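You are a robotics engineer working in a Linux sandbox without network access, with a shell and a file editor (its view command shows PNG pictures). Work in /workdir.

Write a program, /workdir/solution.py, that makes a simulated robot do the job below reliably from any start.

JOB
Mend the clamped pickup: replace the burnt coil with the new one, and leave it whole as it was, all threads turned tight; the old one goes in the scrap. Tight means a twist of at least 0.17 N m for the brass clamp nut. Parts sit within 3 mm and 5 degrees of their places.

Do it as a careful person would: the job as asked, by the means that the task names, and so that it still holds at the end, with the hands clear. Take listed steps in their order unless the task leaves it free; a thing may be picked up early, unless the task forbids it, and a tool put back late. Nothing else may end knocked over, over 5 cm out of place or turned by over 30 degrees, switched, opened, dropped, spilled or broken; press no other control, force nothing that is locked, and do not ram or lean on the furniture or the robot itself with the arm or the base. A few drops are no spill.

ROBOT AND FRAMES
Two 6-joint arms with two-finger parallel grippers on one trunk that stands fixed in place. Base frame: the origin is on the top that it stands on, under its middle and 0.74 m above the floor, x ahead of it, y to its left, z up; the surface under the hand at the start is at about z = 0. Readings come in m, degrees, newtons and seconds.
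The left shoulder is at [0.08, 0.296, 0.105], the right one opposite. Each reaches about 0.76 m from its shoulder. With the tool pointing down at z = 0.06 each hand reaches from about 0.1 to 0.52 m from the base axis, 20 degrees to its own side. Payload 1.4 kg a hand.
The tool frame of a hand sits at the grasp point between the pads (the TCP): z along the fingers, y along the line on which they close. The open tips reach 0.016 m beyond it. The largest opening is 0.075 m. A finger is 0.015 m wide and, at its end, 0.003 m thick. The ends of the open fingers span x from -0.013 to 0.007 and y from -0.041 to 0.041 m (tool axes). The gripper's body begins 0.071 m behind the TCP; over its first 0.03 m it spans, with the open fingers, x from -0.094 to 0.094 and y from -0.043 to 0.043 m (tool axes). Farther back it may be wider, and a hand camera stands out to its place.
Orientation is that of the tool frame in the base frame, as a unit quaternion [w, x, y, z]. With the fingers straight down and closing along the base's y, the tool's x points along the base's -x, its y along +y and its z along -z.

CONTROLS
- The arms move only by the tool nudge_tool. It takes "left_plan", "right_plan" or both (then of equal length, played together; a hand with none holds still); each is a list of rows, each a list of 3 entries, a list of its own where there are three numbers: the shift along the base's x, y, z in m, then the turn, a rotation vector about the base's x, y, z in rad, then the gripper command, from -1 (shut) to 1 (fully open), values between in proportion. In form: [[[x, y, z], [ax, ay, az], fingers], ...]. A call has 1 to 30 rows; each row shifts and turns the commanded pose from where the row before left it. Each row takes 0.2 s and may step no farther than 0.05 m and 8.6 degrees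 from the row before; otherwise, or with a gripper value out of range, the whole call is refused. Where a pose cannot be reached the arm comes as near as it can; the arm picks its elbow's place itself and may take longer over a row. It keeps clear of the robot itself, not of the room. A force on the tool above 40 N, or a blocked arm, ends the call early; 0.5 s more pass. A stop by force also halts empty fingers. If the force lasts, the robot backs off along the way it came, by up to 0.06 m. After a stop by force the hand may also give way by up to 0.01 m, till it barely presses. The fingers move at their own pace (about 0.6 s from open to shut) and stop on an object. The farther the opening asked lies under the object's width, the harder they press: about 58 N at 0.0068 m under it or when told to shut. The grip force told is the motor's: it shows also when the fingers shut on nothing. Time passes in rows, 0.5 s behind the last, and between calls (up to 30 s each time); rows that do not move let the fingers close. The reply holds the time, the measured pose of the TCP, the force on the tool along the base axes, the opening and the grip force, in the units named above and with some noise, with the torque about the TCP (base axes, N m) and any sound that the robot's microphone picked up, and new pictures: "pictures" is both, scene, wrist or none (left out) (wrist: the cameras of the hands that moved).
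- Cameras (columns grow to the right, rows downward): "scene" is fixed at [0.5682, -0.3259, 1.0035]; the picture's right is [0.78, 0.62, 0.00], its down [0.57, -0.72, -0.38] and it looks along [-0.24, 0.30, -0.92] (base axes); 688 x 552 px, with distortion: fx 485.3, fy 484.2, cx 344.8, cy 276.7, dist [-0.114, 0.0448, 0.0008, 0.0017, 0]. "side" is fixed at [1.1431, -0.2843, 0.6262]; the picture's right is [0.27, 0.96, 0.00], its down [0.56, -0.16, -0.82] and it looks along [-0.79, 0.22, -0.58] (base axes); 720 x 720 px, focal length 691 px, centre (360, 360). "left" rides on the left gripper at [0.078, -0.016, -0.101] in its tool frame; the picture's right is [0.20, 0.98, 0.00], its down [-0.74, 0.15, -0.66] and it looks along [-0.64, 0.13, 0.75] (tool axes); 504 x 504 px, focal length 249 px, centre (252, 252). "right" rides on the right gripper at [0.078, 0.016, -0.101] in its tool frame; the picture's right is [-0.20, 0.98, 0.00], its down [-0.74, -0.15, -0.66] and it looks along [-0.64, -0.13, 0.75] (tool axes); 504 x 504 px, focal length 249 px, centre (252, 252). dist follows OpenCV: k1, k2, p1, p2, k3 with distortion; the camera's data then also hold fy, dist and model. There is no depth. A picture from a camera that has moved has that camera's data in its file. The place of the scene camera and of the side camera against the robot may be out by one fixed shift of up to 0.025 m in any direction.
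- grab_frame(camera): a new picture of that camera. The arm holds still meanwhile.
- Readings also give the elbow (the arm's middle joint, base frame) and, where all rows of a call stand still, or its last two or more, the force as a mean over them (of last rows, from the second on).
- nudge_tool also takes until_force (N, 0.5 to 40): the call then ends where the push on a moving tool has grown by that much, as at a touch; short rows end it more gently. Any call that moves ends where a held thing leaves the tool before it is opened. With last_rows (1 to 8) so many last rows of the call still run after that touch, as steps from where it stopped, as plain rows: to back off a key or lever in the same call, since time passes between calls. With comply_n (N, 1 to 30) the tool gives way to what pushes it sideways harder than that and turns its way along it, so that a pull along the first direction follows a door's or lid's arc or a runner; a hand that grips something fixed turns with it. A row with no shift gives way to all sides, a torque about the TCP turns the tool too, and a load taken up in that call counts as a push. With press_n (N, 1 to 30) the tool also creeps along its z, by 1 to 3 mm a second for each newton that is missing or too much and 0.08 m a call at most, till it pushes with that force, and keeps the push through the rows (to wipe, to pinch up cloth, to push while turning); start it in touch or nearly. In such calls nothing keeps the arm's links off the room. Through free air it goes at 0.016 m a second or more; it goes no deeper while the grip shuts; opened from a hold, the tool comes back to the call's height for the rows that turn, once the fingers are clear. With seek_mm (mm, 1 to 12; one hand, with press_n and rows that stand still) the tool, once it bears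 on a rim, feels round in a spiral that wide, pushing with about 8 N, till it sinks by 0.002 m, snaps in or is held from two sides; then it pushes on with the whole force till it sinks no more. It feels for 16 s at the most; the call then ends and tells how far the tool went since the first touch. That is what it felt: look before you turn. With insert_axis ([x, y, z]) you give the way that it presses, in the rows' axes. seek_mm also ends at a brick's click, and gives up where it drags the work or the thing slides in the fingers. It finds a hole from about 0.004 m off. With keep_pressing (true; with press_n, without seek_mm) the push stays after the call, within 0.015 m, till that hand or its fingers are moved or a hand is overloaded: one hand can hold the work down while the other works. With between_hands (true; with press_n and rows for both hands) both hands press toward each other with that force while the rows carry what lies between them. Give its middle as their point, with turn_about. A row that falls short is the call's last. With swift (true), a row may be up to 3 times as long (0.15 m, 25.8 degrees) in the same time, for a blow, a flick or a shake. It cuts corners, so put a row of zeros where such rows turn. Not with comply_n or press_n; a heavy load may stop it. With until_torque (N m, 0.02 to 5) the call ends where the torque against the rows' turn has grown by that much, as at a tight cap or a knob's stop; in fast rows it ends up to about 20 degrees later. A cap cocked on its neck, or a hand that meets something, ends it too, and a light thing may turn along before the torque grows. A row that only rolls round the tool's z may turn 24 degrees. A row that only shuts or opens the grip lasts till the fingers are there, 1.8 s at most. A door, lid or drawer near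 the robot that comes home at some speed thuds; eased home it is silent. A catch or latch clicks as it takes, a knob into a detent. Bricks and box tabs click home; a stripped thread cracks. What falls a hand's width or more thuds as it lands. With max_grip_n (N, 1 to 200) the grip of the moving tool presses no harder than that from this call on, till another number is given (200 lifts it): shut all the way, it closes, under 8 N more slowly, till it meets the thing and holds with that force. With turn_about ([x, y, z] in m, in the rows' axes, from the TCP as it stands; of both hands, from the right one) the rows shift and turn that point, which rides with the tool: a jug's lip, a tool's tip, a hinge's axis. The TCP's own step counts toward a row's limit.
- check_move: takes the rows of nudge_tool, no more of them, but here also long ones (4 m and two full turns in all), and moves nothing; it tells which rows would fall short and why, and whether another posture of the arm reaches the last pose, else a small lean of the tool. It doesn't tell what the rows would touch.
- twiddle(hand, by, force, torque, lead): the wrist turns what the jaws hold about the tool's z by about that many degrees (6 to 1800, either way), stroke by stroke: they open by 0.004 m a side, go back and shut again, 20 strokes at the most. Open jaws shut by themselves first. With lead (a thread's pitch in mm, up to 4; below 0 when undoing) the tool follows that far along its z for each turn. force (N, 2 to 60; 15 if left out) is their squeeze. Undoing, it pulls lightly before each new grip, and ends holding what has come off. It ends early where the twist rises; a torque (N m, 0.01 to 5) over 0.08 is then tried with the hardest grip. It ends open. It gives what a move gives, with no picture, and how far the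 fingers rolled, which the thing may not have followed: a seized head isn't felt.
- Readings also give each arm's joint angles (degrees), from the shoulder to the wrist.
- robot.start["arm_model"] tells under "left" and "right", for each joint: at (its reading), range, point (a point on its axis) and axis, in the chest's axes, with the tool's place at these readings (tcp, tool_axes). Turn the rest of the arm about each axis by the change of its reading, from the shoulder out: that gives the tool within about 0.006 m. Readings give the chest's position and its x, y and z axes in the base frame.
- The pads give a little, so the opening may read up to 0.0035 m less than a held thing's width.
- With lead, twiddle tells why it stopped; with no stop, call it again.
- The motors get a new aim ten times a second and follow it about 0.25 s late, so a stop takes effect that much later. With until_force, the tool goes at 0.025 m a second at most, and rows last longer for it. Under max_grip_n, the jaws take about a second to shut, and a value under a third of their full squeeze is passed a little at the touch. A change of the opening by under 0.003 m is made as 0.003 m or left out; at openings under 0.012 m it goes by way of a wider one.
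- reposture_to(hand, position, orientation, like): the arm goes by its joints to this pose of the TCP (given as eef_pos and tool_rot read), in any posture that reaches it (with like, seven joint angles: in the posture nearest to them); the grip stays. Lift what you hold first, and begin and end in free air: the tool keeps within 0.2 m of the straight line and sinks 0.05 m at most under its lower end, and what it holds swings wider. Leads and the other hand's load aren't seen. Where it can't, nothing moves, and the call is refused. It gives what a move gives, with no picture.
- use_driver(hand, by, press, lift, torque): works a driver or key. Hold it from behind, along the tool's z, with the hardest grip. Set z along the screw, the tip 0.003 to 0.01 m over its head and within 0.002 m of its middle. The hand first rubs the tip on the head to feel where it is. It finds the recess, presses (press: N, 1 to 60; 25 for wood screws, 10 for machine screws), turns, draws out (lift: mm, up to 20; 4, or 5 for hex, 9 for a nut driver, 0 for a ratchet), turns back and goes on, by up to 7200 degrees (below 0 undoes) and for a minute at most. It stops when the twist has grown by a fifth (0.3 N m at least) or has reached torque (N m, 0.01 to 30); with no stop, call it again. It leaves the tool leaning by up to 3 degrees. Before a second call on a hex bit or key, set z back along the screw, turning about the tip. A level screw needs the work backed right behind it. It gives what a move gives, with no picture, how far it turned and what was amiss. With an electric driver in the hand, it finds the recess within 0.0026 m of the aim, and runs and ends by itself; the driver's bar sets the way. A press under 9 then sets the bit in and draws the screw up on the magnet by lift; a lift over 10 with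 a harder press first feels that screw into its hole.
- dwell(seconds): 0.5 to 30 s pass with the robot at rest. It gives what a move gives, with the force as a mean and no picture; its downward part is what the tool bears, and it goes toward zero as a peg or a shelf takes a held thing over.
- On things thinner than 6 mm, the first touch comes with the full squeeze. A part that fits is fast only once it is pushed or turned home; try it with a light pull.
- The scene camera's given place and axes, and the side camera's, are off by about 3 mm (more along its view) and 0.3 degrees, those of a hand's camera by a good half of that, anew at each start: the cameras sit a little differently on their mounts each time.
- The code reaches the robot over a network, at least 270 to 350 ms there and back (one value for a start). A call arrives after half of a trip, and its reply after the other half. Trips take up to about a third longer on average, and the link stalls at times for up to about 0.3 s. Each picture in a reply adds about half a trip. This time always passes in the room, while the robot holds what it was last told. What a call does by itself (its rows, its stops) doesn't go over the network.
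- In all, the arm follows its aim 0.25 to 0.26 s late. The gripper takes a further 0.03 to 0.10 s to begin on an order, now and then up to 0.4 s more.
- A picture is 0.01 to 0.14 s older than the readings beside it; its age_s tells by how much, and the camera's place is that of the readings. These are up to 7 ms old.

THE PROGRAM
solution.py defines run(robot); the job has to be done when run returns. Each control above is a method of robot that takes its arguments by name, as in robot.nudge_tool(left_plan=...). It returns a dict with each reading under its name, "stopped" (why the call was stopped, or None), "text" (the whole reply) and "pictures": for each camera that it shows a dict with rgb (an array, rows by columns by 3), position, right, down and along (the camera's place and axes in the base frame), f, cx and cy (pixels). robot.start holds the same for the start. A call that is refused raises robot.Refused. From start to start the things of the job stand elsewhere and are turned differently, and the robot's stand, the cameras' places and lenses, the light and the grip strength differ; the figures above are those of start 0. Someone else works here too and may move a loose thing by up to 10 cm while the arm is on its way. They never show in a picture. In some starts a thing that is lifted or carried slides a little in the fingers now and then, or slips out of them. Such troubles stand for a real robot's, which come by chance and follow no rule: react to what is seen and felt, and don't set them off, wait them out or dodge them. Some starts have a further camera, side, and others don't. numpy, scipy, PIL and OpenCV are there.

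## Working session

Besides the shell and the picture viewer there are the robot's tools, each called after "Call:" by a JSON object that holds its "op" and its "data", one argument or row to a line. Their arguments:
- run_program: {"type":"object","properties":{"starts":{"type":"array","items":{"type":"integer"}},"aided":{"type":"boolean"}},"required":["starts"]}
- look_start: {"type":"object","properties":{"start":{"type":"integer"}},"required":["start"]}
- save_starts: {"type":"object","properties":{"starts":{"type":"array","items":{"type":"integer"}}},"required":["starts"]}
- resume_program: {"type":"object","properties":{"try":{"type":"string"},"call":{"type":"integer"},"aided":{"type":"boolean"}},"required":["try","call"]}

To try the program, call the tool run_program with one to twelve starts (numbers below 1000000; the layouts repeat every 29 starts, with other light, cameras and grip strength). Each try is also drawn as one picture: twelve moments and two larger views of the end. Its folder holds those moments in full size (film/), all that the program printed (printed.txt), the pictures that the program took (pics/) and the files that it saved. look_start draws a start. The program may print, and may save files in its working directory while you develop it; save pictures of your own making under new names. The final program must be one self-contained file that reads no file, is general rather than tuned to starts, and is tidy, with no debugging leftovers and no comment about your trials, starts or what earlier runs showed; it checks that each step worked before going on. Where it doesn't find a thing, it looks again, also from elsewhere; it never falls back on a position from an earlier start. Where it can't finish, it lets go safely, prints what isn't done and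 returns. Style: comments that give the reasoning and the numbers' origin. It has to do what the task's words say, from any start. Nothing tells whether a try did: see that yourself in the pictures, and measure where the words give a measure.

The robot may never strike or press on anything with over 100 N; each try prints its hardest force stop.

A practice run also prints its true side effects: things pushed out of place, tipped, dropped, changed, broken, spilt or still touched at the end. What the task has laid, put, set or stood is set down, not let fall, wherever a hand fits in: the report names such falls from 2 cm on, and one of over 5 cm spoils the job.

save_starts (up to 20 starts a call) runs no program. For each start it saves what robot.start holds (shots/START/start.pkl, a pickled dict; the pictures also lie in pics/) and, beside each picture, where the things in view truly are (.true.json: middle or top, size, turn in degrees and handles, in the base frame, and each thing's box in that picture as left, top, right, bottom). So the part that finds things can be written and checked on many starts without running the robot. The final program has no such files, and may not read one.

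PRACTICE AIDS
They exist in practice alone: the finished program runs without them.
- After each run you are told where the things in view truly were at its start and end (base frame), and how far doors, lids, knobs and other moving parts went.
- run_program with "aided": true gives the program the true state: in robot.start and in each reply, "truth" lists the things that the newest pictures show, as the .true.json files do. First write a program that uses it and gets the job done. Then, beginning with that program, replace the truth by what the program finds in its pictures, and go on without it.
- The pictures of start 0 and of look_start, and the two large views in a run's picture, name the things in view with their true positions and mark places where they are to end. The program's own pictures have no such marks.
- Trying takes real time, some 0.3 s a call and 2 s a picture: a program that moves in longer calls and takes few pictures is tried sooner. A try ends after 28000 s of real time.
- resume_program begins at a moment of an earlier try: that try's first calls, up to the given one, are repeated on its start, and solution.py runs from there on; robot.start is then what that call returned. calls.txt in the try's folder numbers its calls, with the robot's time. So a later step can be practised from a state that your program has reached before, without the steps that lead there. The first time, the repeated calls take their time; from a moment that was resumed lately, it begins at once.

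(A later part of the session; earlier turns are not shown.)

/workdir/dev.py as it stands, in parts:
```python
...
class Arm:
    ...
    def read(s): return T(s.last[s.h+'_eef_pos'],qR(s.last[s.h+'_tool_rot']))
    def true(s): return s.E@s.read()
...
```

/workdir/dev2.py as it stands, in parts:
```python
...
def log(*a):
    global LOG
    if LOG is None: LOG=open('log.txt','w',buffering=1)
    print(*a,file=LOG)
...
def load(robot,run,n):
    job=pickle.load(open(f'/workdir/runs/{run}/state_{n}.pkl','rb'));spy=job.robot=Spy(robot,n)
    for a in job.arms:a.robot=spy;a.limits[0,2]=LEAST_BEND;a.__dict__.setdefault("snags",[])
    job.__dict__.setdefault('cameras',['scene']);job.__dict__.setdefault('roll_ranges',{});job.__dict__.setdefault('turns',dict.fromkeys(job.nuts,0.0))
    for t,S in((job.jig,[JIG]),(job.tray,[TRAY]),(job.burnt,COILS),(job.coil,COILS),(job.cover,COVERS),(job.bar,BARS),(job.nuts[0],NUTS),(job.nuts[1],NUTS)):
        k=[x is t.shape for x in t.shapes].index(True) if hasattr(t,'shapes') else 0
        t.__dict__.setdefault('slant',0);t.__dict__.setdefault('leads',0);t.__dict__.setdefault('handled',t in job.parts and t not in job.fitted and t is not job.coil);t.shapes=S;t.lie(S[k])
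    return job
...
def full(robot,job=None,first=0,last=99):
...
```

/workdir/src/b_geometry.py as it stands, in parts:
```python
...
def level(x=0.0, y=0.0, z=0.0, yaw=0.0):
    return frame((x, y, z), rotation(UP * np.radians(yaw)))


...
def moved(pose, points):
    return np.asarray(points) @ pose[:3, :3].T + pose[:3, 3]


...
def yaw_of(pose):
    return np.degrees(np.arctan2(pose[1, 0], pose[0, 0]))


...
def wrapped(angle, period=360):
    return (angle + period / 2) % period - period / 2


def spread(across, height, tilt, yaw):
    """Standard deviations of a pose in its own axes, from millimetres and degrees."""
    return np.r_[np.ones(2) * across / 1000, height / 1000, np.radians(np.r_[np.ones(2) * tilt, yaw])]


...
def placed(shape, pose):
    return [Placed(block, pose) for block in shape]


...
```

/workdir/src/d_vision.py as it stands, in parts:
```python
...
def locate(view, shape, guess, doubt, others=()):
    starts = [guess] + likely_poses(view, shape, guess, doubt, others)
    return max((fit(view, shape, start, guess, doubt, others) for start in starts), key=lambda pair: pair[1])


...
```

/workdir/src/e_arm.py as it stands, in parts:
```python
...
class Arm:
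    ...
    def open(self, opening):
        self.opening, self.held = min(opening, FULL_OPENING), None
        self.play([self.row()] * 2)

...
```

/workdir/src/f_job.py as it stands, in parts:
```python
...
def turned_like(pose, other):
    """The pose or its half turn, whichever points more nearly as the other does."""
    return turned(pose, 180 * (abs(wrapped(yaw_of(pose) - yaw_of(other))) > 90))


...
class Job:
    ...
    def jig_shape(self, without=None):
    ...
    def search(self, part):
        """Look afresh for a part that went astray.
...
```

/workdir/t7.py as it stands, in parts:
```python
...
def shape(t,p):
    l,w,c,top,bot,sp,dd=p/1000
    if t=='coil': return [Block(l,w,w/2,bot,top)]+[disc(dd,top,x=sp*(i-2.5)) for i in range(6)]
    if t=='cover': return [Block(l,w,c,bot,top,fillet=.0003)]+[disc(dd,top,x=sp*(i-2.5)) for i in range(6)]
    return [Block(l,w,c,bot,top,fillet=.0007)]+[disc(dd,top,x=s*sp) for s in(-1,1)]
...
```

```bash
cd /workdir && cat src/a_head.py src/c_things.py; ls shots | head -3; ls shots/$(ls shots | head -1)/pics; python3 - <<'E'
import json,glob
f=sorted(glob.glob('/workdir/shots/*/pics/*scene*.true.json'))[0]
d=json.load(open(f))
print(json.dumps(d)[:2500])
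E
```

```text
"""Replace the burnt coil of the clamped pickup."""

import re
from contextlib import suppress
from functools import cached_property

import cv2
import numpy as np
from scipy.optimize import least_squares
from scipy.spatial.transform import Rotation


# ---------------------------------------------------------------- the things of the job
# Sizes are those of the parts as the hand cameras show them. Each shape has its origin
# under its middle and its length along x.

STUD_X, STUD_TOP = 0.062, 0.066
PIN_X, PIN_TOP = 0.025, 0.037
BOARD_TOP, TRAY_FLOOR, TRAY_RIM = 0.009, 0.004, 0.025
PITCH = 0.001  # rise of a nut in one turn
THREAD_LENGTH = 0.006  # a nut that has risen so far is free


# Colours are tests on View.colours, in which the mat is (0, 0, 1).
def mat(red, blue, light):
    return (np.hypot(red, blue) < 0.075) & (light > 0.4) & (light < 1.6)


def board(red, blue, light):
    return (abs(red - 0.5) < 0.17) & (abs(blue - 0.08) < 0.06) & (light > 0.35)


def not_bench(red, blue, light):
    return ~mat(red, blue, light) & ~board(red, blue, light)


def paper(red, blue, light):
    return not_bench(red, blue, light) & (light > 1.1)


def orange(red, blue, light):
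    return (red > np.where(light > 1.35, 0.27, 0.45)) & (blue < -0.04 - 0.12 * red) & (blue > -red)


def scorched(red, blue, light):
    return (abs(red + blue - 0.3) < 0.14) & (abs(red - blue - 0.43) < 0.28) & (light < 1.15)


def cream(red, blue, light):
    return (abs(red - 0.14) < 0.1) & (abs(blue + 0.06) < 0.17) & (light > 1.15)


def blue_paint(red, blue, light):
    return blue - red > 0.15


def brass(red, blue, light):
    return (blue < -0.25) & (red < -blue)


def red_plastic(red, blue, light):
    return (red > 0.68) & (abs(blue) < 0.13)


class Thing:
    """A thing of the job and what is believed about it.

    `shapes` are the ways it can lie, the upright one first. `seat` is its place in the jig's
    frame, and `entry` how far over that it first meets the pins, the coil or the studs.
    """

    def __init__(self, name, shapes, colour, seat=(0, 0, 0), entry=0.0):
        self.name, self.shapes, self.colour = name, shapes, colour
        self.seat, self.entry = frame(seat), entry
        self.pose = None
        self.grip = None  # the tool's pose in its frame when it was last taken
        self.slant = 0  # how far the hand has to lean outward over its seat
        self.handled = False  # whether it has been lifted from where it was at the start
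        self.astray = False  # dropped, or not found where it was put, and not held since
        self.leads = 0  # how often a hand has set out for it since it was last held
        self.lie(shapes[0])

    def lie(self, shape):
        self.shape, self.upright = shape, shape is self.shapes[0]
        (self.length, self.width), self.height = shape[0].size, shape[0].top
        self.round, self.sideways = self.length == self.width, self.height > self.width

    def lies_under(self, pose, margin):
        x, y, _ = abs(moved(inv(self.pose), pose[:3, 3]))
        return x < self.length / 2 + margin and y < self.width / 2 + margin

    def corners(self):
        return grid([-self.length / 2, self.length / 2], [-self.width / 2, self.width / 2],
                    [0, self.height]).reshape(-1, 3)


def pole_marks(height):
    return [disc(0.0047, height, x=0.01 * (index - 2.5)) for index in range(6)]


# The jig's sides mirror the mat, so only its top rim is of use.
JIG = [Block(0.1591, 0.0689, 0, 0, 0.018, fillet=0.001, edges="t"),
       *(disc(0.005, 0.018, STUD_TOP, x, "ts") for x in (-STUD_X, STUD_X))]
MAGNETS = [Block(0.0884, 0.0157, 0, 0.018, 0.025, y=y, edges="t") for y in (-0.0116, 0.0116)]
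PINS = [disc(0.0033, 0.025, PIN_TOP, x, "ts") for x in (-PIN_X, PIN_X)]
COIL = [Block(0.080, 0.0304, 0.0152, 0, 0.0133), *pole_marks(0.0133)]
COVER = [Block(0.0882, 0.038, 0.0062, 0, 0.0178, fillet=0.0003), *pole_marks(0.0178)]
OVERTURNED_COVER = [COVER[0], Block(0.0822, 0.032, 0.0035, 0.0178, 0.0178, edges="t")]
BAR = [Block(0.148, 0.0218, 0.0053, 0.0006, 0.0105, fillet=0.0007),
       *(disc(0.0078, 0.0105, x=x) for x in (-STUD_X, STUD_X))]
NUT = [disc(0.0244, 0.0002, 0.0123, edges="tb", fillet=0.0006), disc(0.006, 0.0123)]
TRAY = [Block(0.150, 0.110, 0.012, 0, TRAY_RIM)]

# The ways a dropped part may come to lie. All but the cover are the same on both faces.
COILS = [COIL, on_side(COIL[0])]
COVERS = [COVER, on_side(COVER[0]), OVERTURNED_COVER]
BARS = [BAR, on_side(BAR[0])]
NUTS = [NUT, on_side(disc(0.0244, 0, 0.0123, edges="tbs"))]


0
1
10
000_left.json
000_left.png
000_left.true.json
000_right.json
000_right.png
000_right.true.json
000_scene.json
000_scene.png
000_scene.true.json
000_side.json
000_side.png
000_side.true.json
{"time_s": 0.0, "things": [{"name": "potting jig", "centre": [0.134, -0.131, 0.033], "size": [0.16, 0.07, 0.066], "yaw": -43.0, "tilt": 0, "foot_top_z": [0.0, 0.066], "box": [228, 233, 266, 307]}, {"name": "magnet plate", "centre": [0.134, -0.131, 0.028], "size": [0.09, 0.04, 0.02], "yaw": -43.0, "tilt": 0, "foot_top_z": [0.018, 0.037], "box": [237, 248, 256, 287]}, {"name": "new coil", "centre": [0.553, -0.064, 0.016], "size": [0.079, 0.03, 0.013], "yaw": 44.0, "tilt": 0, "foot_top_z": [0.009, 0.022], "box": [401, 354, 440, 372]}, {"name": "cream pickup cover", "centre": [0.134, -0.131, 0.034], "size": [0.088, 0.038, 0.018], "yaw": -43.0, "tilt": 0, "foot_top_z": [0.025, 0.043], "box": [234, 246, 255, 285]}, {"name": "blue clamp bar", "centre":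 [0.134, -0.131, 0.048], "size": [0.148, 0.022, 0.01], "yaw": -43.0, "tilt": 0, "foot_top_z": [0.043, 0.053], "box": [236, 236, 251, 297]}, {"name": "brass clamp nut", "centre": [0.089, -0.089, 0.059], "size": [0.025, 0.025, 0.012], "yaw": -43.0, "tilt": 0, "foot_top_z": [0.053, 0.065], "box": [234, 229, 246, 241]}, {"name": "brass clamp nut", "centre": [0.18, -0.173, 0.059], "size": [0.025, 0.025, 0.012], "yaw": -43.0, "tilt": 0, "foot_top_z": [0.053, 0.065], "box": [238, 282, 251, 295]}, {"name": "scrap", "top": [0.713, 0.106, 0.004], "size": [0.144, 0.104], "yaw": -20.0}, {"name": "pickup leaflet", "centre": [0.381, 0.344, 0.133], "size": [0.42, 0.193, 0.265], "yaw": -3.0, "tilt": 0, "foot_top_z": [0.0, 0.265], "box": [365, 67, 597, 267]}, {"name": "coil board", "centre": [0.454, -0.003, 0.005], "size": [0.26, 0.22, 0.009], "yaw": 9.0, "tilt": 0, "foot_top_z": [0.0, 0.009], "box": [320, 245, 475, 388]}, {"name": "scrap tray", "centre": [0.713, 0.106, 0.013], "size": [0.15, 0.11, 0.025], "yaw": -20.0, "tilt": 0, "foot_top_z": [0.0, 0.025], "box": [489, 304, 573, 389]}]}
```

```bash
cd /workdir && cat dev2.py | head -120; cat stub_full.py; cat stub_resume.py
```

```text
"""Development wrapper: logs, overlay pictures and state for resuming."""
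import sys,glob,types,pickle,time,os
sys.path.insert(0,'/workdir')
core=types.ModuleType('core');sys.modules['core']=core
for f in sorted(glob.glob('/workdir/src/[a-z]_*.py')): exec(compile(open(f).read(),f,'exec'),core.__dict__)
from core import *
del run
np.set_printoptions(precision=1,suppress=True,linewidth=200)
def vec(M): return np.r_[M[:3,3]*1000,np.degrees(rotation_vector(M))]
LOG=None
def log(*a):
    global LOG
    if LOG is None: LOG=open('log.txt','w',buffering=1)
    print(*a,file=LOG)
class Spy:
    def __init__(s,robot,n=0): s.r=robot;s.start=robot.start;s.n=n;s.truth=[];s.k=0;s.cmd={h:np.array(robot.start[h+'_eef_pos']) for h in('left','right')} if robot.start else {}
    def __getattr__(s,name):
        if name=='Refused': return s.r.Refused
        def f(**k):
            r=getattr(s.r,name)(**k);s.n+=1;s.truth=r.get('truth',s.truth);fr=sys._getframe(1);who=[]
            while fr and len(who)<4:
                if fr.f_code.co_name not in('play','move'): who.append(fr.f_code.co_name)
                fr=fr.f_back
            h=k.get('hand') or ('left' if 'left_plan' in k else 'right')
            if h+'_eef_pos' in r:
                if name=='nudge_tool': s.cmd[h]=s.cmd[h]+np.sum([x[0] for x in k[h+'_plan']],axis=0)
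                if r['stopped'] or 'out of reach' in r['text']: s.cmd[h]=np.array(r[h+'_eef_pos'])
                extra=[x for x in r['text'].split('\n') if not x.startswith(('left_','right_','time_s','chest','left joints','right joints'))]
                log(f"[{s.n}] {'<'.join(who[:3])} t={r['time_s']} {h[0]} p={np.array(r[h+'_eef_pos'])*1000} F={r[h+'_contact_force']} M={r[h+'_wrist_torque']} w={r[h+'_gripper_width']} j7={r[h+'_joint angles'][6]} el={r[h+'_joint angles'][3]} E={np.array(r[h+'_elbow'])*1000} lead={(s.cmd[h]-r[h+'_eef_pos'])*1000}",*extra)
            elif name=='check_move' and 'short' in r['text']: log(f'[{s.n}] check',r['text'][:300])
            return r
        return f
def overlay(view,shape,M,z=2):
    im=cv2.resize(view.image.astype(np.uint8)[...,::-1],None,fx=z,fy=z,interpolation=cv2.INTER_CUBIC)
    P,_=outline_of(shape,M,view.pose[:3,3]);P=moved(M,P);ok=view.clear[view.cells(P)]>0
    for a in (view.pixels(P[ok])+.5)*z-.5: cv2.circle(im,tuple(np.round(a*16).astype(int).tolist()),14,(0,0,255),-1,cv2.LINE_AA,4)
    return im[:760]
def note(job,kind,*a):
    spy=job.robot;os.makedirs('dbg',exist_ok=True)
    if kind=='error': log('      error',np.r_[a[0][:3]*1000,np.degrees(a[0][3:])])
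    elif kind=='map':
        (m,b),away,used=a;im=np.zeros(m.shape+(3,),np.uint8);im[m]=(0,160,0);im[b]=(80,40,160);im[~away]//=2;im[used]=255
        cv2.imwrite(f'dbg/{spy.n:04d}_map.png',cv2.resize(im[::-1,::-1],None,fx=3,fy=3,interpolation=cv2.INTER_NEAREST))
    elif kind=='say': log('     ',*a)
    else:
        thing,view,pose,match=a
        log(f'   [{spy.n}] {kind} {thing.name}{"" if thing.upright else " SIDE" if thing.sideways else " OVER"} {match:.2f} at {pose[:3,3]*1000} yaw {yaw_of(pose):.1f} tilt {tilt_of(pose):.1f}'+(f' rel {vec(inv(job.jig.pose)@pose)}' if kind=='fitted' else ''))
        cv2.imwrite(f'dbg/{spy.n:04d}_{kind}_{thing.name.replace(" ","")}.jpg',overlay(view,job.jig_shape() if thing is job.jig else thing.shape,pose),[1,88])
Job.note=note
View.__getstate__=lambda s:{k:(v.astype(np.uint8) if k=='image' else v) for k,v in s.__dict__.items() if k not in('edge_maps','colours','earlier')}
def _set(s,d): s.__dict__.update(d);s.earlier=None;s.image=s.image.astype(np.float32)
View.__setstate__=_set
def save(job,tag=''):
    spy=job.robot;job.robot=None
    for a in job.arms:a.robot=None
    pickle.dump(job,open(f'state_{spy.n}.pkl','wb'));log(f'=== state {spy.n} {tag}');job.robot=spy
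    for a in job.arms:a.robot=spy
def load(robot,run,n):
    job=pickle.load(open(f'/workdir/runs/{run}/state_{n}.pkl','rb'));spy=job.robot=Spy(robot,n)
    for a in job.arms:a.robot=spy;a.limits[0,2]=LEAST_BEND;a.__dict__.setdefault("snags",[])
    job.__dict__.setdefault('cameras',['scene']);job.__dict__.setdefault('roll_ranges',{});job.__dict__.setdefault('turns',dict.fromkeys(job.nuts,0.0))
    for t,S in((job.jig,[JIG]),(job.tray,[TRAY]),(job.burnt,COILS),(job.coil,COILS),(job.cover,COVERS),(job.bar,BARS),(job.nuts[0],NUTS),(job.nuts[1],NUTS)):
        k=[x is t.shape for x in t.shapes].index(True) if hasattr(t,'shapes') else 0
        t.__dict__.setdefault('slant',0);t.__dict__.setdefault('leads',0);t.__dict__.setdefault('handled',t in job.parts and t not in job.fitted and t is not job.coil);t.shapes=S;t.lie(S[k])
    return job
def tell(job,*names):
    for t in job.robot.truth:
        if any(n in t['name'] for n in names): log('      truth',t['name'],t.get('centre'),t['yaw'],t.get('tilt'),t.get('size'))
def full(robot,job=None,first=0,last=99):
    job=job or Job(Spy(robot))
    try:
        for k,(name,step,*parts) in enumerate(job.steps()):
            if first<=k<=last: job.step=k;job.attempt(step,*parts);tell(job,'jig',*[p.name.split()[-1] for p in parts]);save(job,f'{k} {name}')
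        print('done')
    except Exception as e:
        import traceback;log(traceback.format_exc());print('FAILED',name,repr(e))
    job.withdraw()
def inject(seed,p=0.4):
    """Practice only: let held parts fall at random moments."""
    rng=np.random.default_rng(seed);play=Arm.play;done=set()
    def f(arm,rows,**o):
        who=sys._getframe(2).f_code.co_name;job=f.job;key=(getattr(job,'step',0),)
        if arm.held and who=='cross' and key not in done and rng.random()<p:
            done.add(key);k=int(rng.integers(1,len(rows)+1));play(arm,rows[:k],**o);log(f'DROP {arm.held.name} from',(arm.pose@arm.grasp)[:3,3]*1000)
            arm.opening=arm.held.width+0.008;play(arm,[arm.row()]*3);arm.opening=0;name=arm.held.name.split()[-1]
            try: return play(arm,[arm.row()]*4)
            finally: arm.robot.grab_frame(camera='scene');tell(job,name,'jig')
        return play(arm,rows,**o)
    Arm.play=f;return f
import sys;sys.path.insert(0,'/workdir')
from dev2 import *
def run(robot): full(robot)
import sys;sys.path.insert(0,'/workdir')
from dev2 import *
import json
def run(robot):
    s=os.getcwd().split('start')[-1];run,n,first,*last=json.load(open('/workdir/resume.json'))[s]
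    full(robot,load(robot,run,n),first,*last)
```

```bash
cd /workdir && cat > playstat.py <<'E'
import glob,re,numpy as np
rows=[]
for f in sorted(glob.glob('runs/0[3-6]*/log.txt')):
    L=open(f).read().split('\n')
    for i,l in enumerate(L):
        if l.startswith('=== state') and 'fitting the cover' in l:
            T={}
            for m in L[max(0,i-4):i]:
                g=re.match(r'\s+truth (.*?) \[(.*?)\] (\S+)',m)
                if g:T[g[1]]=(np.array(eval('['+g[2]+']')),float(g[3]))
            rel=[m for m in L[max(0,i-12):i] if 'fitted cover' in m]
            if 'potting jig' in T and 'cream pickup cover' in T and rel:
                (pj,yj),(pc,yc)=T['potting jig'],T['cream pickup cover']
                d=(pc-pj)[:2]*1000;c,s=np.cos(np.radians(yj)),np.sin(np.radians(yj))
                r=np.array(re.search(r'rel \[(.*?)\]',rel[-1])[1].split(),float)
                rows.append((f[5:-8],c*d[0]+s*d[1],-s*d[0]+c*d[1],r[0],r[1]))
print(len(rows))
A=np.array([r[1:] for r in rows])
print('truth dist pct',np.percentile(np.hypot(A[:,0],A[:,1]),[50,75,90,100]).round(1),'seen',np.percentile(np.hypot(A[:,2],A[:,3]),[50,75,90,100]).round(1))
for r in rows[-45:]: print(r[0],*('%5.1f'%x for x in r[1:]))
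E
python3 playstat.py
```

```text
17
truth dist pct [1.  1.4 1.4 2.2] seen [0.7 1.1 1.5 2. ]
053_start233   0.0   0.0   0.6   0.2
053_start241   0.9  -1.1   0.1   1.1
054_start232  -0.7   0.7  -0.3  -0.6
054_start241  -2.0  -0.9   1.7   1.1
054_start245  -0.1  -1.4   0.3   1.0
054_start248  -0.6   0.8   0.6  -0.5
057_start233   0.0   0.0   1.1   0.1
058_start1  -0.8   0.6   0.6   0.2
058_start17   0.9   0.4   0.4  -0.3
058_start24   0.0   0.0  -0.1  -0.2
058_start7  -0.7  -0.8  -0.7   0.0
059_start24  -1.1   0.9   1.7  -0.9
059_start38  -1.2  -0.8   0.9   0.9
059_start45   0.6  -0.8  -0.0   0.1
060_start36  -1.4  -0.1  -0.2   0.8
060_start45   0.0   0.0  -0.2  -0.2
060_start53   0.0   0.0   0.7   0.1
```

```bash
cd /workdir && cat src/e_arm.py
```

```text
# ---------------------------------------------------------------- an arm

FULL_OPENING, FULL_GRIP = 0.075, 200
TIP = 0.016  # how far the fingertips reach beyond the TCP
ROW_TURN = np.radians(8.3)  # just under the limit for a row
DOWN = frame(axes=np.diag([-1.0, 1.0, -1.0]))
EASY_REACH = 0.33  # distance from a shoulder at which an upright hand has room to spare
TUCKED = (-28, 108, 78, 90, 0)  # joints 2 to 6 with the hand 0.2 m up and 0.18 m from the shoulder
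LEAST_BEND = 29  # the elbow is straight at 14 degrees; near that, its friction reads as a force of 40 N
ELBOW_SWING = 0.12  # a wall may run along the bench's edge, 0.18 m from a shoulder, and the elbow is 0.1 m thick

# Corners of a shut finger's outline in the tool frame: inner edge (0, 1), tip (2), outer edge (3),
# and where that ends on the finger nearer to the camera (4) and on the farther one (5).
FINGER = np.array([[-48.6, 3.0, -27.7], [-12.5, 0.8, 12.3], [4.0, 4.1, 16.8],
                   [4.1, 8.8, -10.1], [6.4, 24.1, -51.9], [0.6, 27.9, -44.1]]) / 1000
BODY_ROW = 345  # the gripper's body fills a hand picture from this row down


def hand_points(opening):
    """Points in the tool frame that outline the fingers and the gripper's body."""
    half = opening / 2
    finger = np.r_[np.linspace([-0.013, half + 0.003, TIP], [-0.072, half + 0.02, -0.055], 10),
                   np.linspace([-0.013, half, TIP], [-0.075, half + 0.004, -0.055], 10),
                   np.linspace([0.007, half + 0.004, TIP], [0.005, half + 0.009, -0.01], 4),
                   np.linspace([0.005, half + 0.009, -0.01], [0.008, half + 0.028, -0.05], 6)]
    body = grid(np.linspace(-0.094, 0.094, 11), np.linspace(-0.043, 0.043, 5), [-0.071, -0.1]).reshape(-1, 3)
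    return np.r_[finger, finger * [1, -1, 1], body]


class Mishap(Exception):
    """A step did not work out; it may be tried again."""


class Arm:
    """One arm with its gripper and camera.

    The joints read a few degrees off. `offsets` holds the estimate of that, and all poses
    that go in and out of this class are corrected by it.
    """

    def __init__(self, robot, side):
        self.robot, self.side, self.reply = robot, side, robot.start
        model = robot.start["arm_model"][side]
        chest = frame(robot.start["chest position"], np.transpose(robot.start["chest axes"]))
        self.moving = np.ptp(model["range"], axis=1) > 0
        axes = np.array(model["axis"])[self.moving] @ chest[:3, :3].T
        self.axes = axes / norm(axes, axis=1, keepdims=True)
        self.pivots = moved(chest, model["point"])[self.moving]
        self.rest = np.array(model["at"])[self.moving]
        self.rest_pose = chest @ frame(model["tcp"], rotation(rotation_vector(np.transpose(model["tool_axes"]))))
        self.limits = np.array(model["range"])[self.moving].T
        self.limits[0, 2] = LEAST_BEND
        self.offsets = np.zeros(6)
        self.calibrated = False
        self.mount = inv(self.read_pose) @ camera_pose(robot.start["pictures"][side])
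        self.mount_checks = []
        self.aim = self.read_pose
        self.opening = self.reading("gripper_width")
        self.home = self.angles
        self.held = self.grasp = None  # the thing in the fingers and its pose in the tool frame
        self.snags = []  # poses at which the hand has been stopped or has missed

    def reading(self, name):
        return self.reply[f"{self.side}_{name}"]

    @property
    def angles(self):
        return np.array(self.reading("joint angles"))[self.moving]

    @property
    def read_pose(self):
        return frame(self.reading("eef_pos"), Rotation.from_quat(np.roll(self.reading("tool_rot"), -1)).as_matrix())

    @property
    def pose(self):
        return self.corrected(self.read_pose, self.angles, self.offsets)

    def corrected(self, read_pose, angles, offsets):
        (plain, true), _ = self.forward(np.array([angles, angles + offsets]))
        return true @ inv(plain) @ read_pose

    def forward(self, angles):
        """Tool poses and their Jacobians for rows of joint angles."""
        poses = np.tile(np.eye(4), (len(angles), 1, 1))
        link, axes, pivots = poses.copy(), [], []
        for axis, pivot, turn in zip(self.axes, self.pivots, np.radians(angles - self.rest).T):
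            axes.append(poses[:, :3, :3] @ axis)
            pivots.append(poses[:, :3, :3] @ pivot + poses[:, :3, 3])
            link[:, :3, :3] = rotation(turn[:, None] * axis)
            link[:, :3, 3] = pivot - link[:, :3, :3] @ pivot
            poses = poses @ link
        poses = poses @ self.rest_pose
        columns = [np.c_[np.cross(axis, poses[:, :3, 3] - pivot), axis] for axis, pivot in zip(axes, pivots)]
        return poses, np.stack(columns, axis=2)

    def elbows(self, angles):
        """The elbow's place for rows of joint angles."""
        places = self.pivots[2]
        for joint in (1, 0):
            turns = np.radians(angles - self.rest)[:, joint, None] * self.axes[joint]
            places = Rotation.from_rotvec(turns).apply(places - self.pivots[joint]) + self.pivots[joint]
        return places

    def solve(self, goals, margin=4.0):
        """Joint angles for tool poses, and whether each is reached with room to spare.

        That is `margin` degrees inside the joints' limits, and as many millimetres inside the elbow's swing.
        """
        goals = np.asarray(goals)
        # Start facing the goal, with the wrist's last two joints in the middle of their ranges.
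        angles = np.tile(np.r_[self.rest[:4], 90, 0], (len(goals), 1))
        away, at_rest = goals[:, :2, 3] - self.pivots[0, :2], self.rest_pose[:2, 3] - self.pivots[0, :2]
        angles[:, 0] += np.degrees(np.arctan2(away[:, 1], away[:, 0]) - np.arctan2(at_rest[1], at_rest[0])) * self.axes[0, 2]
        weights = np.repeat([1, 0.15], 3)  # a radian counts as much as the hand is long
        for _ in range(30):
            poses, slopes = self.forward(angles + self.offsets)
            turn = Rotation.from_matrix(goals[:, :3, :3] @ poses[:, :3, :3].transpose(0, 2, 1)).as_rotvec()
            error, slopes = np.c_[goals[:, :3, 3] - poses[:, :3, 3], turn] * weights, slopes * weights[:, None]
            if abs(error).max() < 2e-5:
                break
            across = slopes.transpose(0, 2, 1)
            change = np.degrees(np.linalg.solve(across @ slopes + 1e-4 * np.eye(6), across @ error[..., None])[..., 0])
            change /= np.maximum(1, abs(change).max(axis=1, keepdims=True) / 15)
            angles = np.clip(angles + change, self.limits[0] + margin, self.limits[1] - margin)
        widest = np.maximum(abs(self.pivots[0, 1]) + ELBOW_SWING - margin / 1000, abs(goals[:, 1, 3]))
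        return angles, (norm(error, axis=1) < 0.001) & (abs(self.elbows(angles + self.offsets)[:, 1]) < widest)

    def rows_to(self, goals, start, stride, swing=ROW_TURN):
        """Rows that lead the command from `start` through the goals, and the pose they end at."""
        angles, _ = self.solve(goals, 0)
        plain, true = self.forward(angles)[0], self.forward(angles + self.offsets)[0]
        rows = []
        for pose in plain @ inv(true) @ np.asarray(goals):
            shift, turn = pose[:3, 3] - start[:3, 3], rotation_vector(pose @ inv(start))
            count = int(max(norm(shift) / stride, norm(turn) / swing)) + 1
            rows += [self.row(shift / count, turn / count)] * count
            start = pose
        return rows, start

    def row(self, shift=(0, 0, 0), turn=(0, 0, 0)):
        fingers = np.clip(2 * self.opening / FULL_OPENING - 1, -1, 1)
        return [[float(value) for value in shift], [float(value) for value in turn], float(fingers)]

    def play(self, rows, **options):
        """Run rows; returns whether they were cut short."""
        for first in range(0, len(rows), 30):
            self.reply = self.robot.nudge_tool(**{f"{self.side}_plan": rows[first:first + 30]}, **options)
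            cut_short = bool(self.reply["stopped"]) or "out of reach" in self.reply["text"]
            if cut_short:
                self.aim = self.read_pose
                break
        if self.held and ("left the tool" in self.reply["text"] or self.reading("gripper_width") < 0.3 * self.held.width):
            lost, self.held = self.held, None
            lost.pose, lost.astray = None, True
            raise Mishap(f"the {lost.name} slipped out of the fingers")
        return cut_short

    def move(self, *goals, stride=0.03, bound=False, **options):
        """Move through the goals; returns whether the move was cut short.

        A free hand steps from where it is, which takes out the joints' lag. One that is `bound`
        by something fixed steps from its last command, so that the push does not build up.
        """
        rows, self.aim = self.rows_to(goals, self.aim if bound else self.read_pose, stride)
        return self.play(rows + [self.row()], **options)

    def settle(self, goal, within=0.0007):
        """Friction holds the joints off their aim, so step again by what is missing."""
        for _ in range(4):
            if self.move(goal, stride=0.015):
                self.snags.append(goal)
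                raise Mishap(f"the {self.side} hand was stopped short of its aim")
            missing = goal[:3, 3] - self.pose[:3, 3]
            if self.reading("contact_force")[2] > 10 and missing[2] < 0:  # it stands on something: ease off
                self.move(lifted(self.pose, 0.004))
                break
            if norm(missing) < within:
                break

    def route(self, goal, height):
        """Up to `height`, across on the joints' own arc, which keeps the roll in range, and down."""
        start = self.pose
        (end,), (reached,) = self.solve([goal], 0)
        if not reached:
            self.snags.append(goal)
            raise Mishap(f"the {self.side} arm cannot reach where it has to go")
        count = 2 + int(abs(end - self.angles).max() / 7)
        poses = self.forward(np.linspace(self.angles, end, count) + self.offsets)[0]
        poses[:, 2, 3] = np.linspace(max(start[2, 3], height), max(goal[2, 3], height), count)
        angles, _ = self.solve(self.drawn_in(poses[int(start[2, 3] > height):]), 1)
        return [*self.forward(angles + self.offsets)[0], goal]  # where a joint is at its end, the hand gives way

    def drawn_in(self, poses):
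        """The poses, moved toward the shoulder where they would stretch the arm."""
        poses = np.array(poses)
        for _ in range(8):
            stretched = ~self.solve(poses, 1)[1] & (norm(poses[:, :2, 3] - self.pivots[0, :2], axis=1) > EASY_REACH)
            if not stretched.any():
                break
            poses[stretched, :2, 3] += 0.015 * (self.pivots[0, :2] - poses[stretched, :2, 3])
        return poses

    def is_clear(self, *goals):
        """The robot's own check of poses, which knows of its mast, its base and the other arm."""
        angles, _ = self.solve(goals[:1], 0)
        halfway = self.pose_at(*(angles[0] + self.angles) / 2)  # keeps the roll's direction
        rows, _ = self.rows_to([lifted(halfway, 0.02), *goals], self.read_pose, np.inf, np.inf)
        verdict = self.robot.check_move(**{f"{self.side}_plan": rows}).get(f"{self.side} hand would fall short", "")
        return set(re.findall(r"\d+", verdict.split("(")[0])) <= {"1"}

    def pose_at(self, *angles):
        return self.forward(np.array([angles]) + self.offsets)[0][0]

    @property
    def at_home(self):
        return abs(self.angles - self.home).max() < 5

    def travel(self, goal, height):
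        """The start pose may be close beside something tall, so the arm tucks in before it swings away."""
        if self.at_home:
            self.cross(self.pose_at(self.home[0], *TUCKED), height)
        self.cross(goal, height)

    def go_home(self, height):
        if not self.at_home:
            self.cross(self.pose_at(self.home[0], *TUCKED), height)
            self.cross(self.pose_at(*self.home), height)

    def cross(self, goal, height):
        self.move(*self.route(goal, height), stride=0.035)
        if "robot's body" in self.reply["text"]:  # farther ahead there is room to swing round
            ahead = level(x=0.08)
            start, end = (lifted(pose, max(0, height - pose[2, 3])) for pose in (self.pose, goal))
            if not self.move(start, ahead @ start):
                self.move(*self.route(ahead @ end, height), end, goal)
        if self.reply["stopped"] or norm((goal - self.pose)[:3, 3]) > 0.025:  # it may trail by a centimetre
            self.snags.append(goal)
            raise Mishap(f"the {self.side} hand was stopped on its way")

    def open(self, opening):
        self.opening, self.held = min(opening, FULL_OPENING), None
        self.play([self.row()] * 2)

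    def shut(self, force):
        self.opening = 0.0
        self.play([self.row()] * 3, max_grip_n=force)
        return self.reading("gripper_width")

    def finger_outlines(self):
        """Both fingers' corners, the one on the camera's side first."""
        corners = FINGER + [0, self.reading("gripper_width") / 2, 0]
        near = np.sign(self.mount[1, 3])
        return corners[[0, 1, 2, 3, 4]] * [1, near, 1], corners[[0, 1, 2, 3, 5]] * [1, -near, 1]

    def look(self):
        picture = self.robot.grab_frame(camera=self.side)["pictures"][self.side]
        if len(self.mount_checks) < 5 and self.reading("gripper_width") > FULL_OPENING - 0.001:
            self.check_mount(View(picture, self.mount))
        pose = self.pose
        view = View(picture, pose @ self.mount)
        view.clear[BODY_ROW:] = 0
        for corners in self.finger_outlines():
            roots = [corners[4] + [0.005, 0, -0.025], corners[4] * [0, 1, 0] + [-0.07, 0, -0.07], [-0.07, corners[0, 1], -0.05]]
            view.blank(moved(pose, np.r_[corners, roots]))
        return view

    def check_mount(self, view):
        """The camera sits a millimetre or two off its given place; the open fingers show where."""
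        wires = [Wire(part) for corners in self.finger_outlines() for part in (corners[:2], corners[2:])]
        seen, match = fit(view, wires, np.eye(4), np.eye(4), spread(2, 2, 0.1, 0.1), reaches=(8, 6, 4, 3, 2, 1.5))
        if match > 0.75:
            self.mount_checks.append(self.mount[:3, 3] - seen[:3, 3])
            self.mount = frame(np.median(self.mount_checks, axis=0), self.mount[:3, :3])

    def calibrate(self, sightings):
        """Find the joint offsets with which all sightings show one level thing standing on the bench.

        A sighting is the read pose, the joint angles and the thing's pose in the tool frame.
        Backlash leaves about 1.2 mm and 0.5 degrees unexplained; offsets are about 2 degrees.
        """
        def misfit(values):
            errors = [untwist(inv(self.corrected(read_pose, angles, values[:6])) @ level(*values[6:8], 0, values[8]) @ inv(seen))
                      / spread(1.2, 1.2, 0.5, 0.5) for read_pose, angles, seen in sightings]
            return np.concatenate(errors + [values[:6] / 2])

        first = sightings[0][0] @ sightings[0][2]
        values = least_squares(misfit, np.r_[self.offsets, first[:2, 3], yaw_of(first)], loss="soft_l1", f_scale=2).x
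        self.offsets = values[:6]
        return level(*values[6:8], 0, values[8])
```

```bash
cd /workdir && cat > stub_play.py <<'E'
import sys;sys.path.insert(0,'/workdir')
from dev2 import *
_see=Job.see_jig
def see_jig(job,view,without=None):
    _see(job,view,without)
    if job.coil in job.fitted or getattr(job,'step',0)<6:
        T={t['name']:t for t in job.robot.truth}
        out=''
        if 'potting jig' in T:
            J=T['potting jig'];M=turned_like(level(*J['centre'][:2],0,J['yaw']),job.jig.pose)
            for n,k in(('magnet plate','pl'),('new coil','co'),('cream pickup cover','cv'),('blue clamp bar','ba')):
                if n in T:
                    d=moved(inv(M),np.array(T[n]['centre']))*1000
                    if norm(d[:2])<9: out+=f' {k}({d[0]:.1f},{d[1]:.1f},{wrapped(T[n]["yaw"]-J["yaw"],180):.0f})'
        if job.cover in job.fitted:
            others=placed(job.jig_shape(without=job.cover)[len(JIG):],job.jig.pose)
            pose,match=locate(view,job.cover.shape[:1],job.cover.pose,spread(1.5,0.3,0.2,1.5),others)
            r=inv(job.jig.pose)@pose;out+=f' SEEN({r[0,3]*1000:.1f},{r[1,3]*1000:.1f},{wrapped(yaw_of(r),180):.1f}) {match:.2f}'
        log(f'PLAY [{job.robot.n}] step{getattr(job,"step",0)} {sys._getframe(2).f_code.co_name}',out)
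Job.see_jig=see_jig
def run(robot): full(robot)
E
cp stub_play.py solution.py; sed -n 1,204p src/d_vision.py | grep -n "^def \|^class " 
```

```text
8:def camera_pose(picture):
13:class View:
96:def likely_poses(view, shape, guess, doubt, others=(), count=4):
115:def fit(view, shape, start, guess, doubt, others=(), reaches=(6, 4, 3, 2, 1.5, 1.5)):
137:def locate(view, shape, guess, doubt, others=()):
142:def edge_match(view, shape, pose):
147:def colour_match(view, thing, pose):
155:def is_printed(view, thing, pose):
163:def is_phantom(view, thing, pose, blocks):
184:def patches(view, thing, low, high, count, floor=0.0):
```

Call:
{"op": "run_program", "data": {
  "starts": [255,256,253],
  "aided": true
}}

```text
start 255: the program ran to its end; ended at 2160 s after 1249 calls; force stops 0; side effects: none; picture: runs/063_start255/film.png
truly, at the start (base frame, m): potting jig middle [0.175, 0.207, 0.033], turned -84.0 degrees; magnet plate middle [0.175, 0.207, 0.028], turned -84.0 degrees; new coil middle [0.122, 0.008, 0.016], turned 136.0 degrees; cream pickup cover middle [0.175, 0.207, 0.034], turned -84.0 degrees; blue clamp bar middle [0.175, 0.207, 0.048], turned -84.0 degrees; brass clamp nut middle [0.168, 0.269, 0.059], turned -84.0 degrees; brass clamp nut middle [0.182, 0.145, 0.059], turned -84.0 degrees; scrap top [0.275, -0.295, 0.004], turned -89.0 degrees; scrap tray middle [0.275, -0.295, 0.013], turned -89.0 degrees; pickup leaflet middle [0.526, 0.096, 0.133], turned -80.0 degrees; coil board middle [0.193, -0.032, 0.005], turned -87.0 degrees; blue cloth middle [0.266, 0.643, 0.019], its own corners [[0.216, 0.63, 0.001], [0.278, 0.555, 0.001], [0.285, 0.576, 0.063], [0.306, 0.781, 0.001]], 24% lying open
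truly, at the end (base frame, m): potting jig middle [0.181, 0.21, 0.033], turned -88.0 degrees; magnet plate middle [0.181, 0.211, 0.028], turned -88.0 degrees; new coil middle [0.18, 0.212, 0.031], turned 92.0 degrees; cream pickup cover middle [0.181, 0.211, 0.034], turned -89.0 degrees; blue clamp bar middle [0.182, 0.211, 0.047], turned -89.0 degrees; brass clamp nut middle [0.179, 0.272, 0.058], turned 133.0 degrees; brass clamp nut middle [0.183, 0.148, 0.058], turned -156.0 degrees; burnt coil middle [0.27, -0.294, 0.011], turned 105.0 degrees; scrap top [0.275, -0.295, 0.004], turned -89.0 degrees; scrap tray middle [0.275, -0.295, 0.013], turned -89.0 degrees; pickup leaflet middle [0.526, 0.096, 0.133], turned -80.0 degrees; coil board middle [0.193, -0.032, 0.005], turned -87.0 degrees; blue cloth middle [0.266, 0.643, 0.019], its own corners [[0.216, 0.63, 0.001], [0.278, 0.555, 0.001], [0.285, 0.576, 0.063], [0.306, 0.781, 0.001]], 24% lying open
Trying again: the clamp nut does not sit right.
done

start 256: the program ran to its end; ended at 1748 s after 846 calls; force stops 0; side effects: none; picture: runs/063_start256/film.png
truly, at the start (base frame, m): potting jig middle [0.176, 0.144, 0.033], turned -7.0 degrees; magnet plate middle [0.176, 0.144, 0.028], turned -7.0 degrees; new coil middle [0.233, -0.167, 0.016], turned -96.0 degrees; cream pickup cover middle [0.176, 0.144, 0.034], turned -7.0 degrees; blue clamp bar middle [0.176, 0.144, 0.048], turned -7.0 degrees; brass clamp nut middle [0.114, 0.151, 0.059], turned -7.0 degrees; brass clamp nut middle [0.237, 0.136, 0.059], turned -7.0 degrees; scrap top [0.37, -0.342, 0.004], turned -106.0 degrees; scrap tray middle [0.37, -0.342, 0.013], turned -106.0 degrees; blue cloth middle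 [0.366, 0.543, 0.019], its own corners [[0.316, 0.53, 0.001], [0.378, 0.455, 0.001], [0.385, 0.476, 0.063], [0.406, 0.681, 0.001]], 24% lying open; coil board middle [0.297, -0.076, 0.005], turned -84.0 degrees; pickup leaflet middle [0.623, 0.065, 0.133], turned -81.0 degrees; grey t-shirt middle [0.115, 0.556, 0.041], its own corners (two of the hem, then the upper outer ends) [[-0.021, 0.6, 0.002], [0.115, 0.574, 0.001], [0.029, 0.479, 0.003], [0.045, 0.635, 0.001]], the middle of its top edge [0.254, 0.547, 0.009], 13% lying open
truly, at the end (base frame, m): potting jig middle [0.176, 0.145, 0.033], turned -7.0 degrees; magnet plate middle [0.175, 0.146, 0.028], turned -7.0 degrees; cream pickup cover middle [0.176, 0.147, 0.034], turned -7.0 degrees; blue clamp bar middle [0.174, 0.145, 0.047], turned -7.0 degrees; brass clamp nut middle [0.114, 0.153, 0.058], turned -35.0 degrees; brass clamp nut middle [0.237, 0.138, 0.058], turned -8.0 degrees; burnt coil middle [0.362, -0.34, 0.011], turned 62.0 degrees; scrap top [0.363, -0.339, 0.004], turned -107.0 degrees; scrap tray middle [0.363, -0.339, 0.013], turned -107.0 degrees; blue cloth middle [0.366, 0.543, 0.019], its own corners [[0.316, 0.53, 0.001], [0.378, 0.455, 0.001], [0.385, 0.476, 0.063], [0.406, 0.681, 0.001]], 24% lying open; coil board middle [0.297, -0.076, 0.005], turned -84.0 degrees; pickup leaflet middle [0.623, 0.065, 0.133], turned -81.0 degrees; grey t-shirt middle [0.115, 0.556, 0.041], its own corners (two of the hem, then the upper outer ends) [[-0.021, 0.6, 0.002], [0.115, 0.574, 0.001], [0.029, 0.479, 0.003], [0.045, 0.635, 0.001]], the middle of its top edge [0.254, 0.547, 0.009], 13% lying open
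Trying again: the new coil slipped out of the fingers.
done

start 253: the program ran to its end; ended at 1731 s after 831 calls; force stops 0; side effects: none; picture: runs/063_start253/film.png
truly, at the start (base frame, m): potting jig middle [0.191, 0.217, 0.033], turned -99.0 degrees; magnet plate middle [0.191, 0.217, 0.028], turned -99.0 degrees; new coil middle [0.241, 0.033, 0.016], turned -35.0 degrees; cream pickup cover middle [0.191, 0.217, 0.034], turned -99.0 degrees; blue clamp bar middle [0.191, 0.217, 0.048], turned -99.0 degrees; brass clamp nut middle [0.201, 0.279, 0.059], turned -99.0 degrees; brass clamp nut middle [0.182, 0.156, 0.059], turned -99.0 degrees; scrap top [0.388, -0.295, 0.004], turned -81.0 degrees; scrap tray middle [0.388, -0.295, 0.013], turned -81.0 degrees; pickup leaflet middle [0.663, 0.171, 0.133], turned -91.0 degrees; coil board middle [0.297, -0.045, 0.005], turned -82.0 degrees; blue cloth middle [0.366, 0.643, 0.019], its own corners [[0.316, 0.63, 0.001], [0.378, 0.555, 0.001], [0.385, 0.576, 0.063], [0.406, 0.781, 0.001]], 24% lying open
truly, at the end (base frame, m): potting jig middle [0.191, 0.218, 0.033], turned -98.0 degrees; magnet plate middle [0.191, 0.218, 0.028], turned -98.0 degrees; cream pickup cover middle [0.19, 0.219, 0.034], turned -99.0 degrees; blue clamp bar middle [0.192, 0.218, 0.047], turned -98.0 degrees; brass clamp nut middle [0.2, 0.279, 0.058], turned -63.0 degrees; brass clamp nut middle [0.182, 0.157, 0.058], turned -66.0 degrees; burnt coil middle [0.385, -0.296, 0.011], turned -74.0 degrees; scrap top [0.388, -0.295, 0.004], turned -81.0 degrees; scrap tray middle [0.388, -0.295, 0.013], turned -81.0 degrees; pickup leaflet middle [0.663, 0.171, 0.133], turned -91.0 degrees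; coil board middle [0.297, -0.045, 0.005], turned -82.0 degrees; blue cloth middle [0.366, 0.643, 0.019], its own corners [[0.316, 0.63, 0.001], [0.378, 0.555, 0.001], [0.385, 0.576, 0.063], [0.406, 0.781, 0.001]], 24% lying open
Trying again: the burnt coil slipped out of the fingers.
done
```

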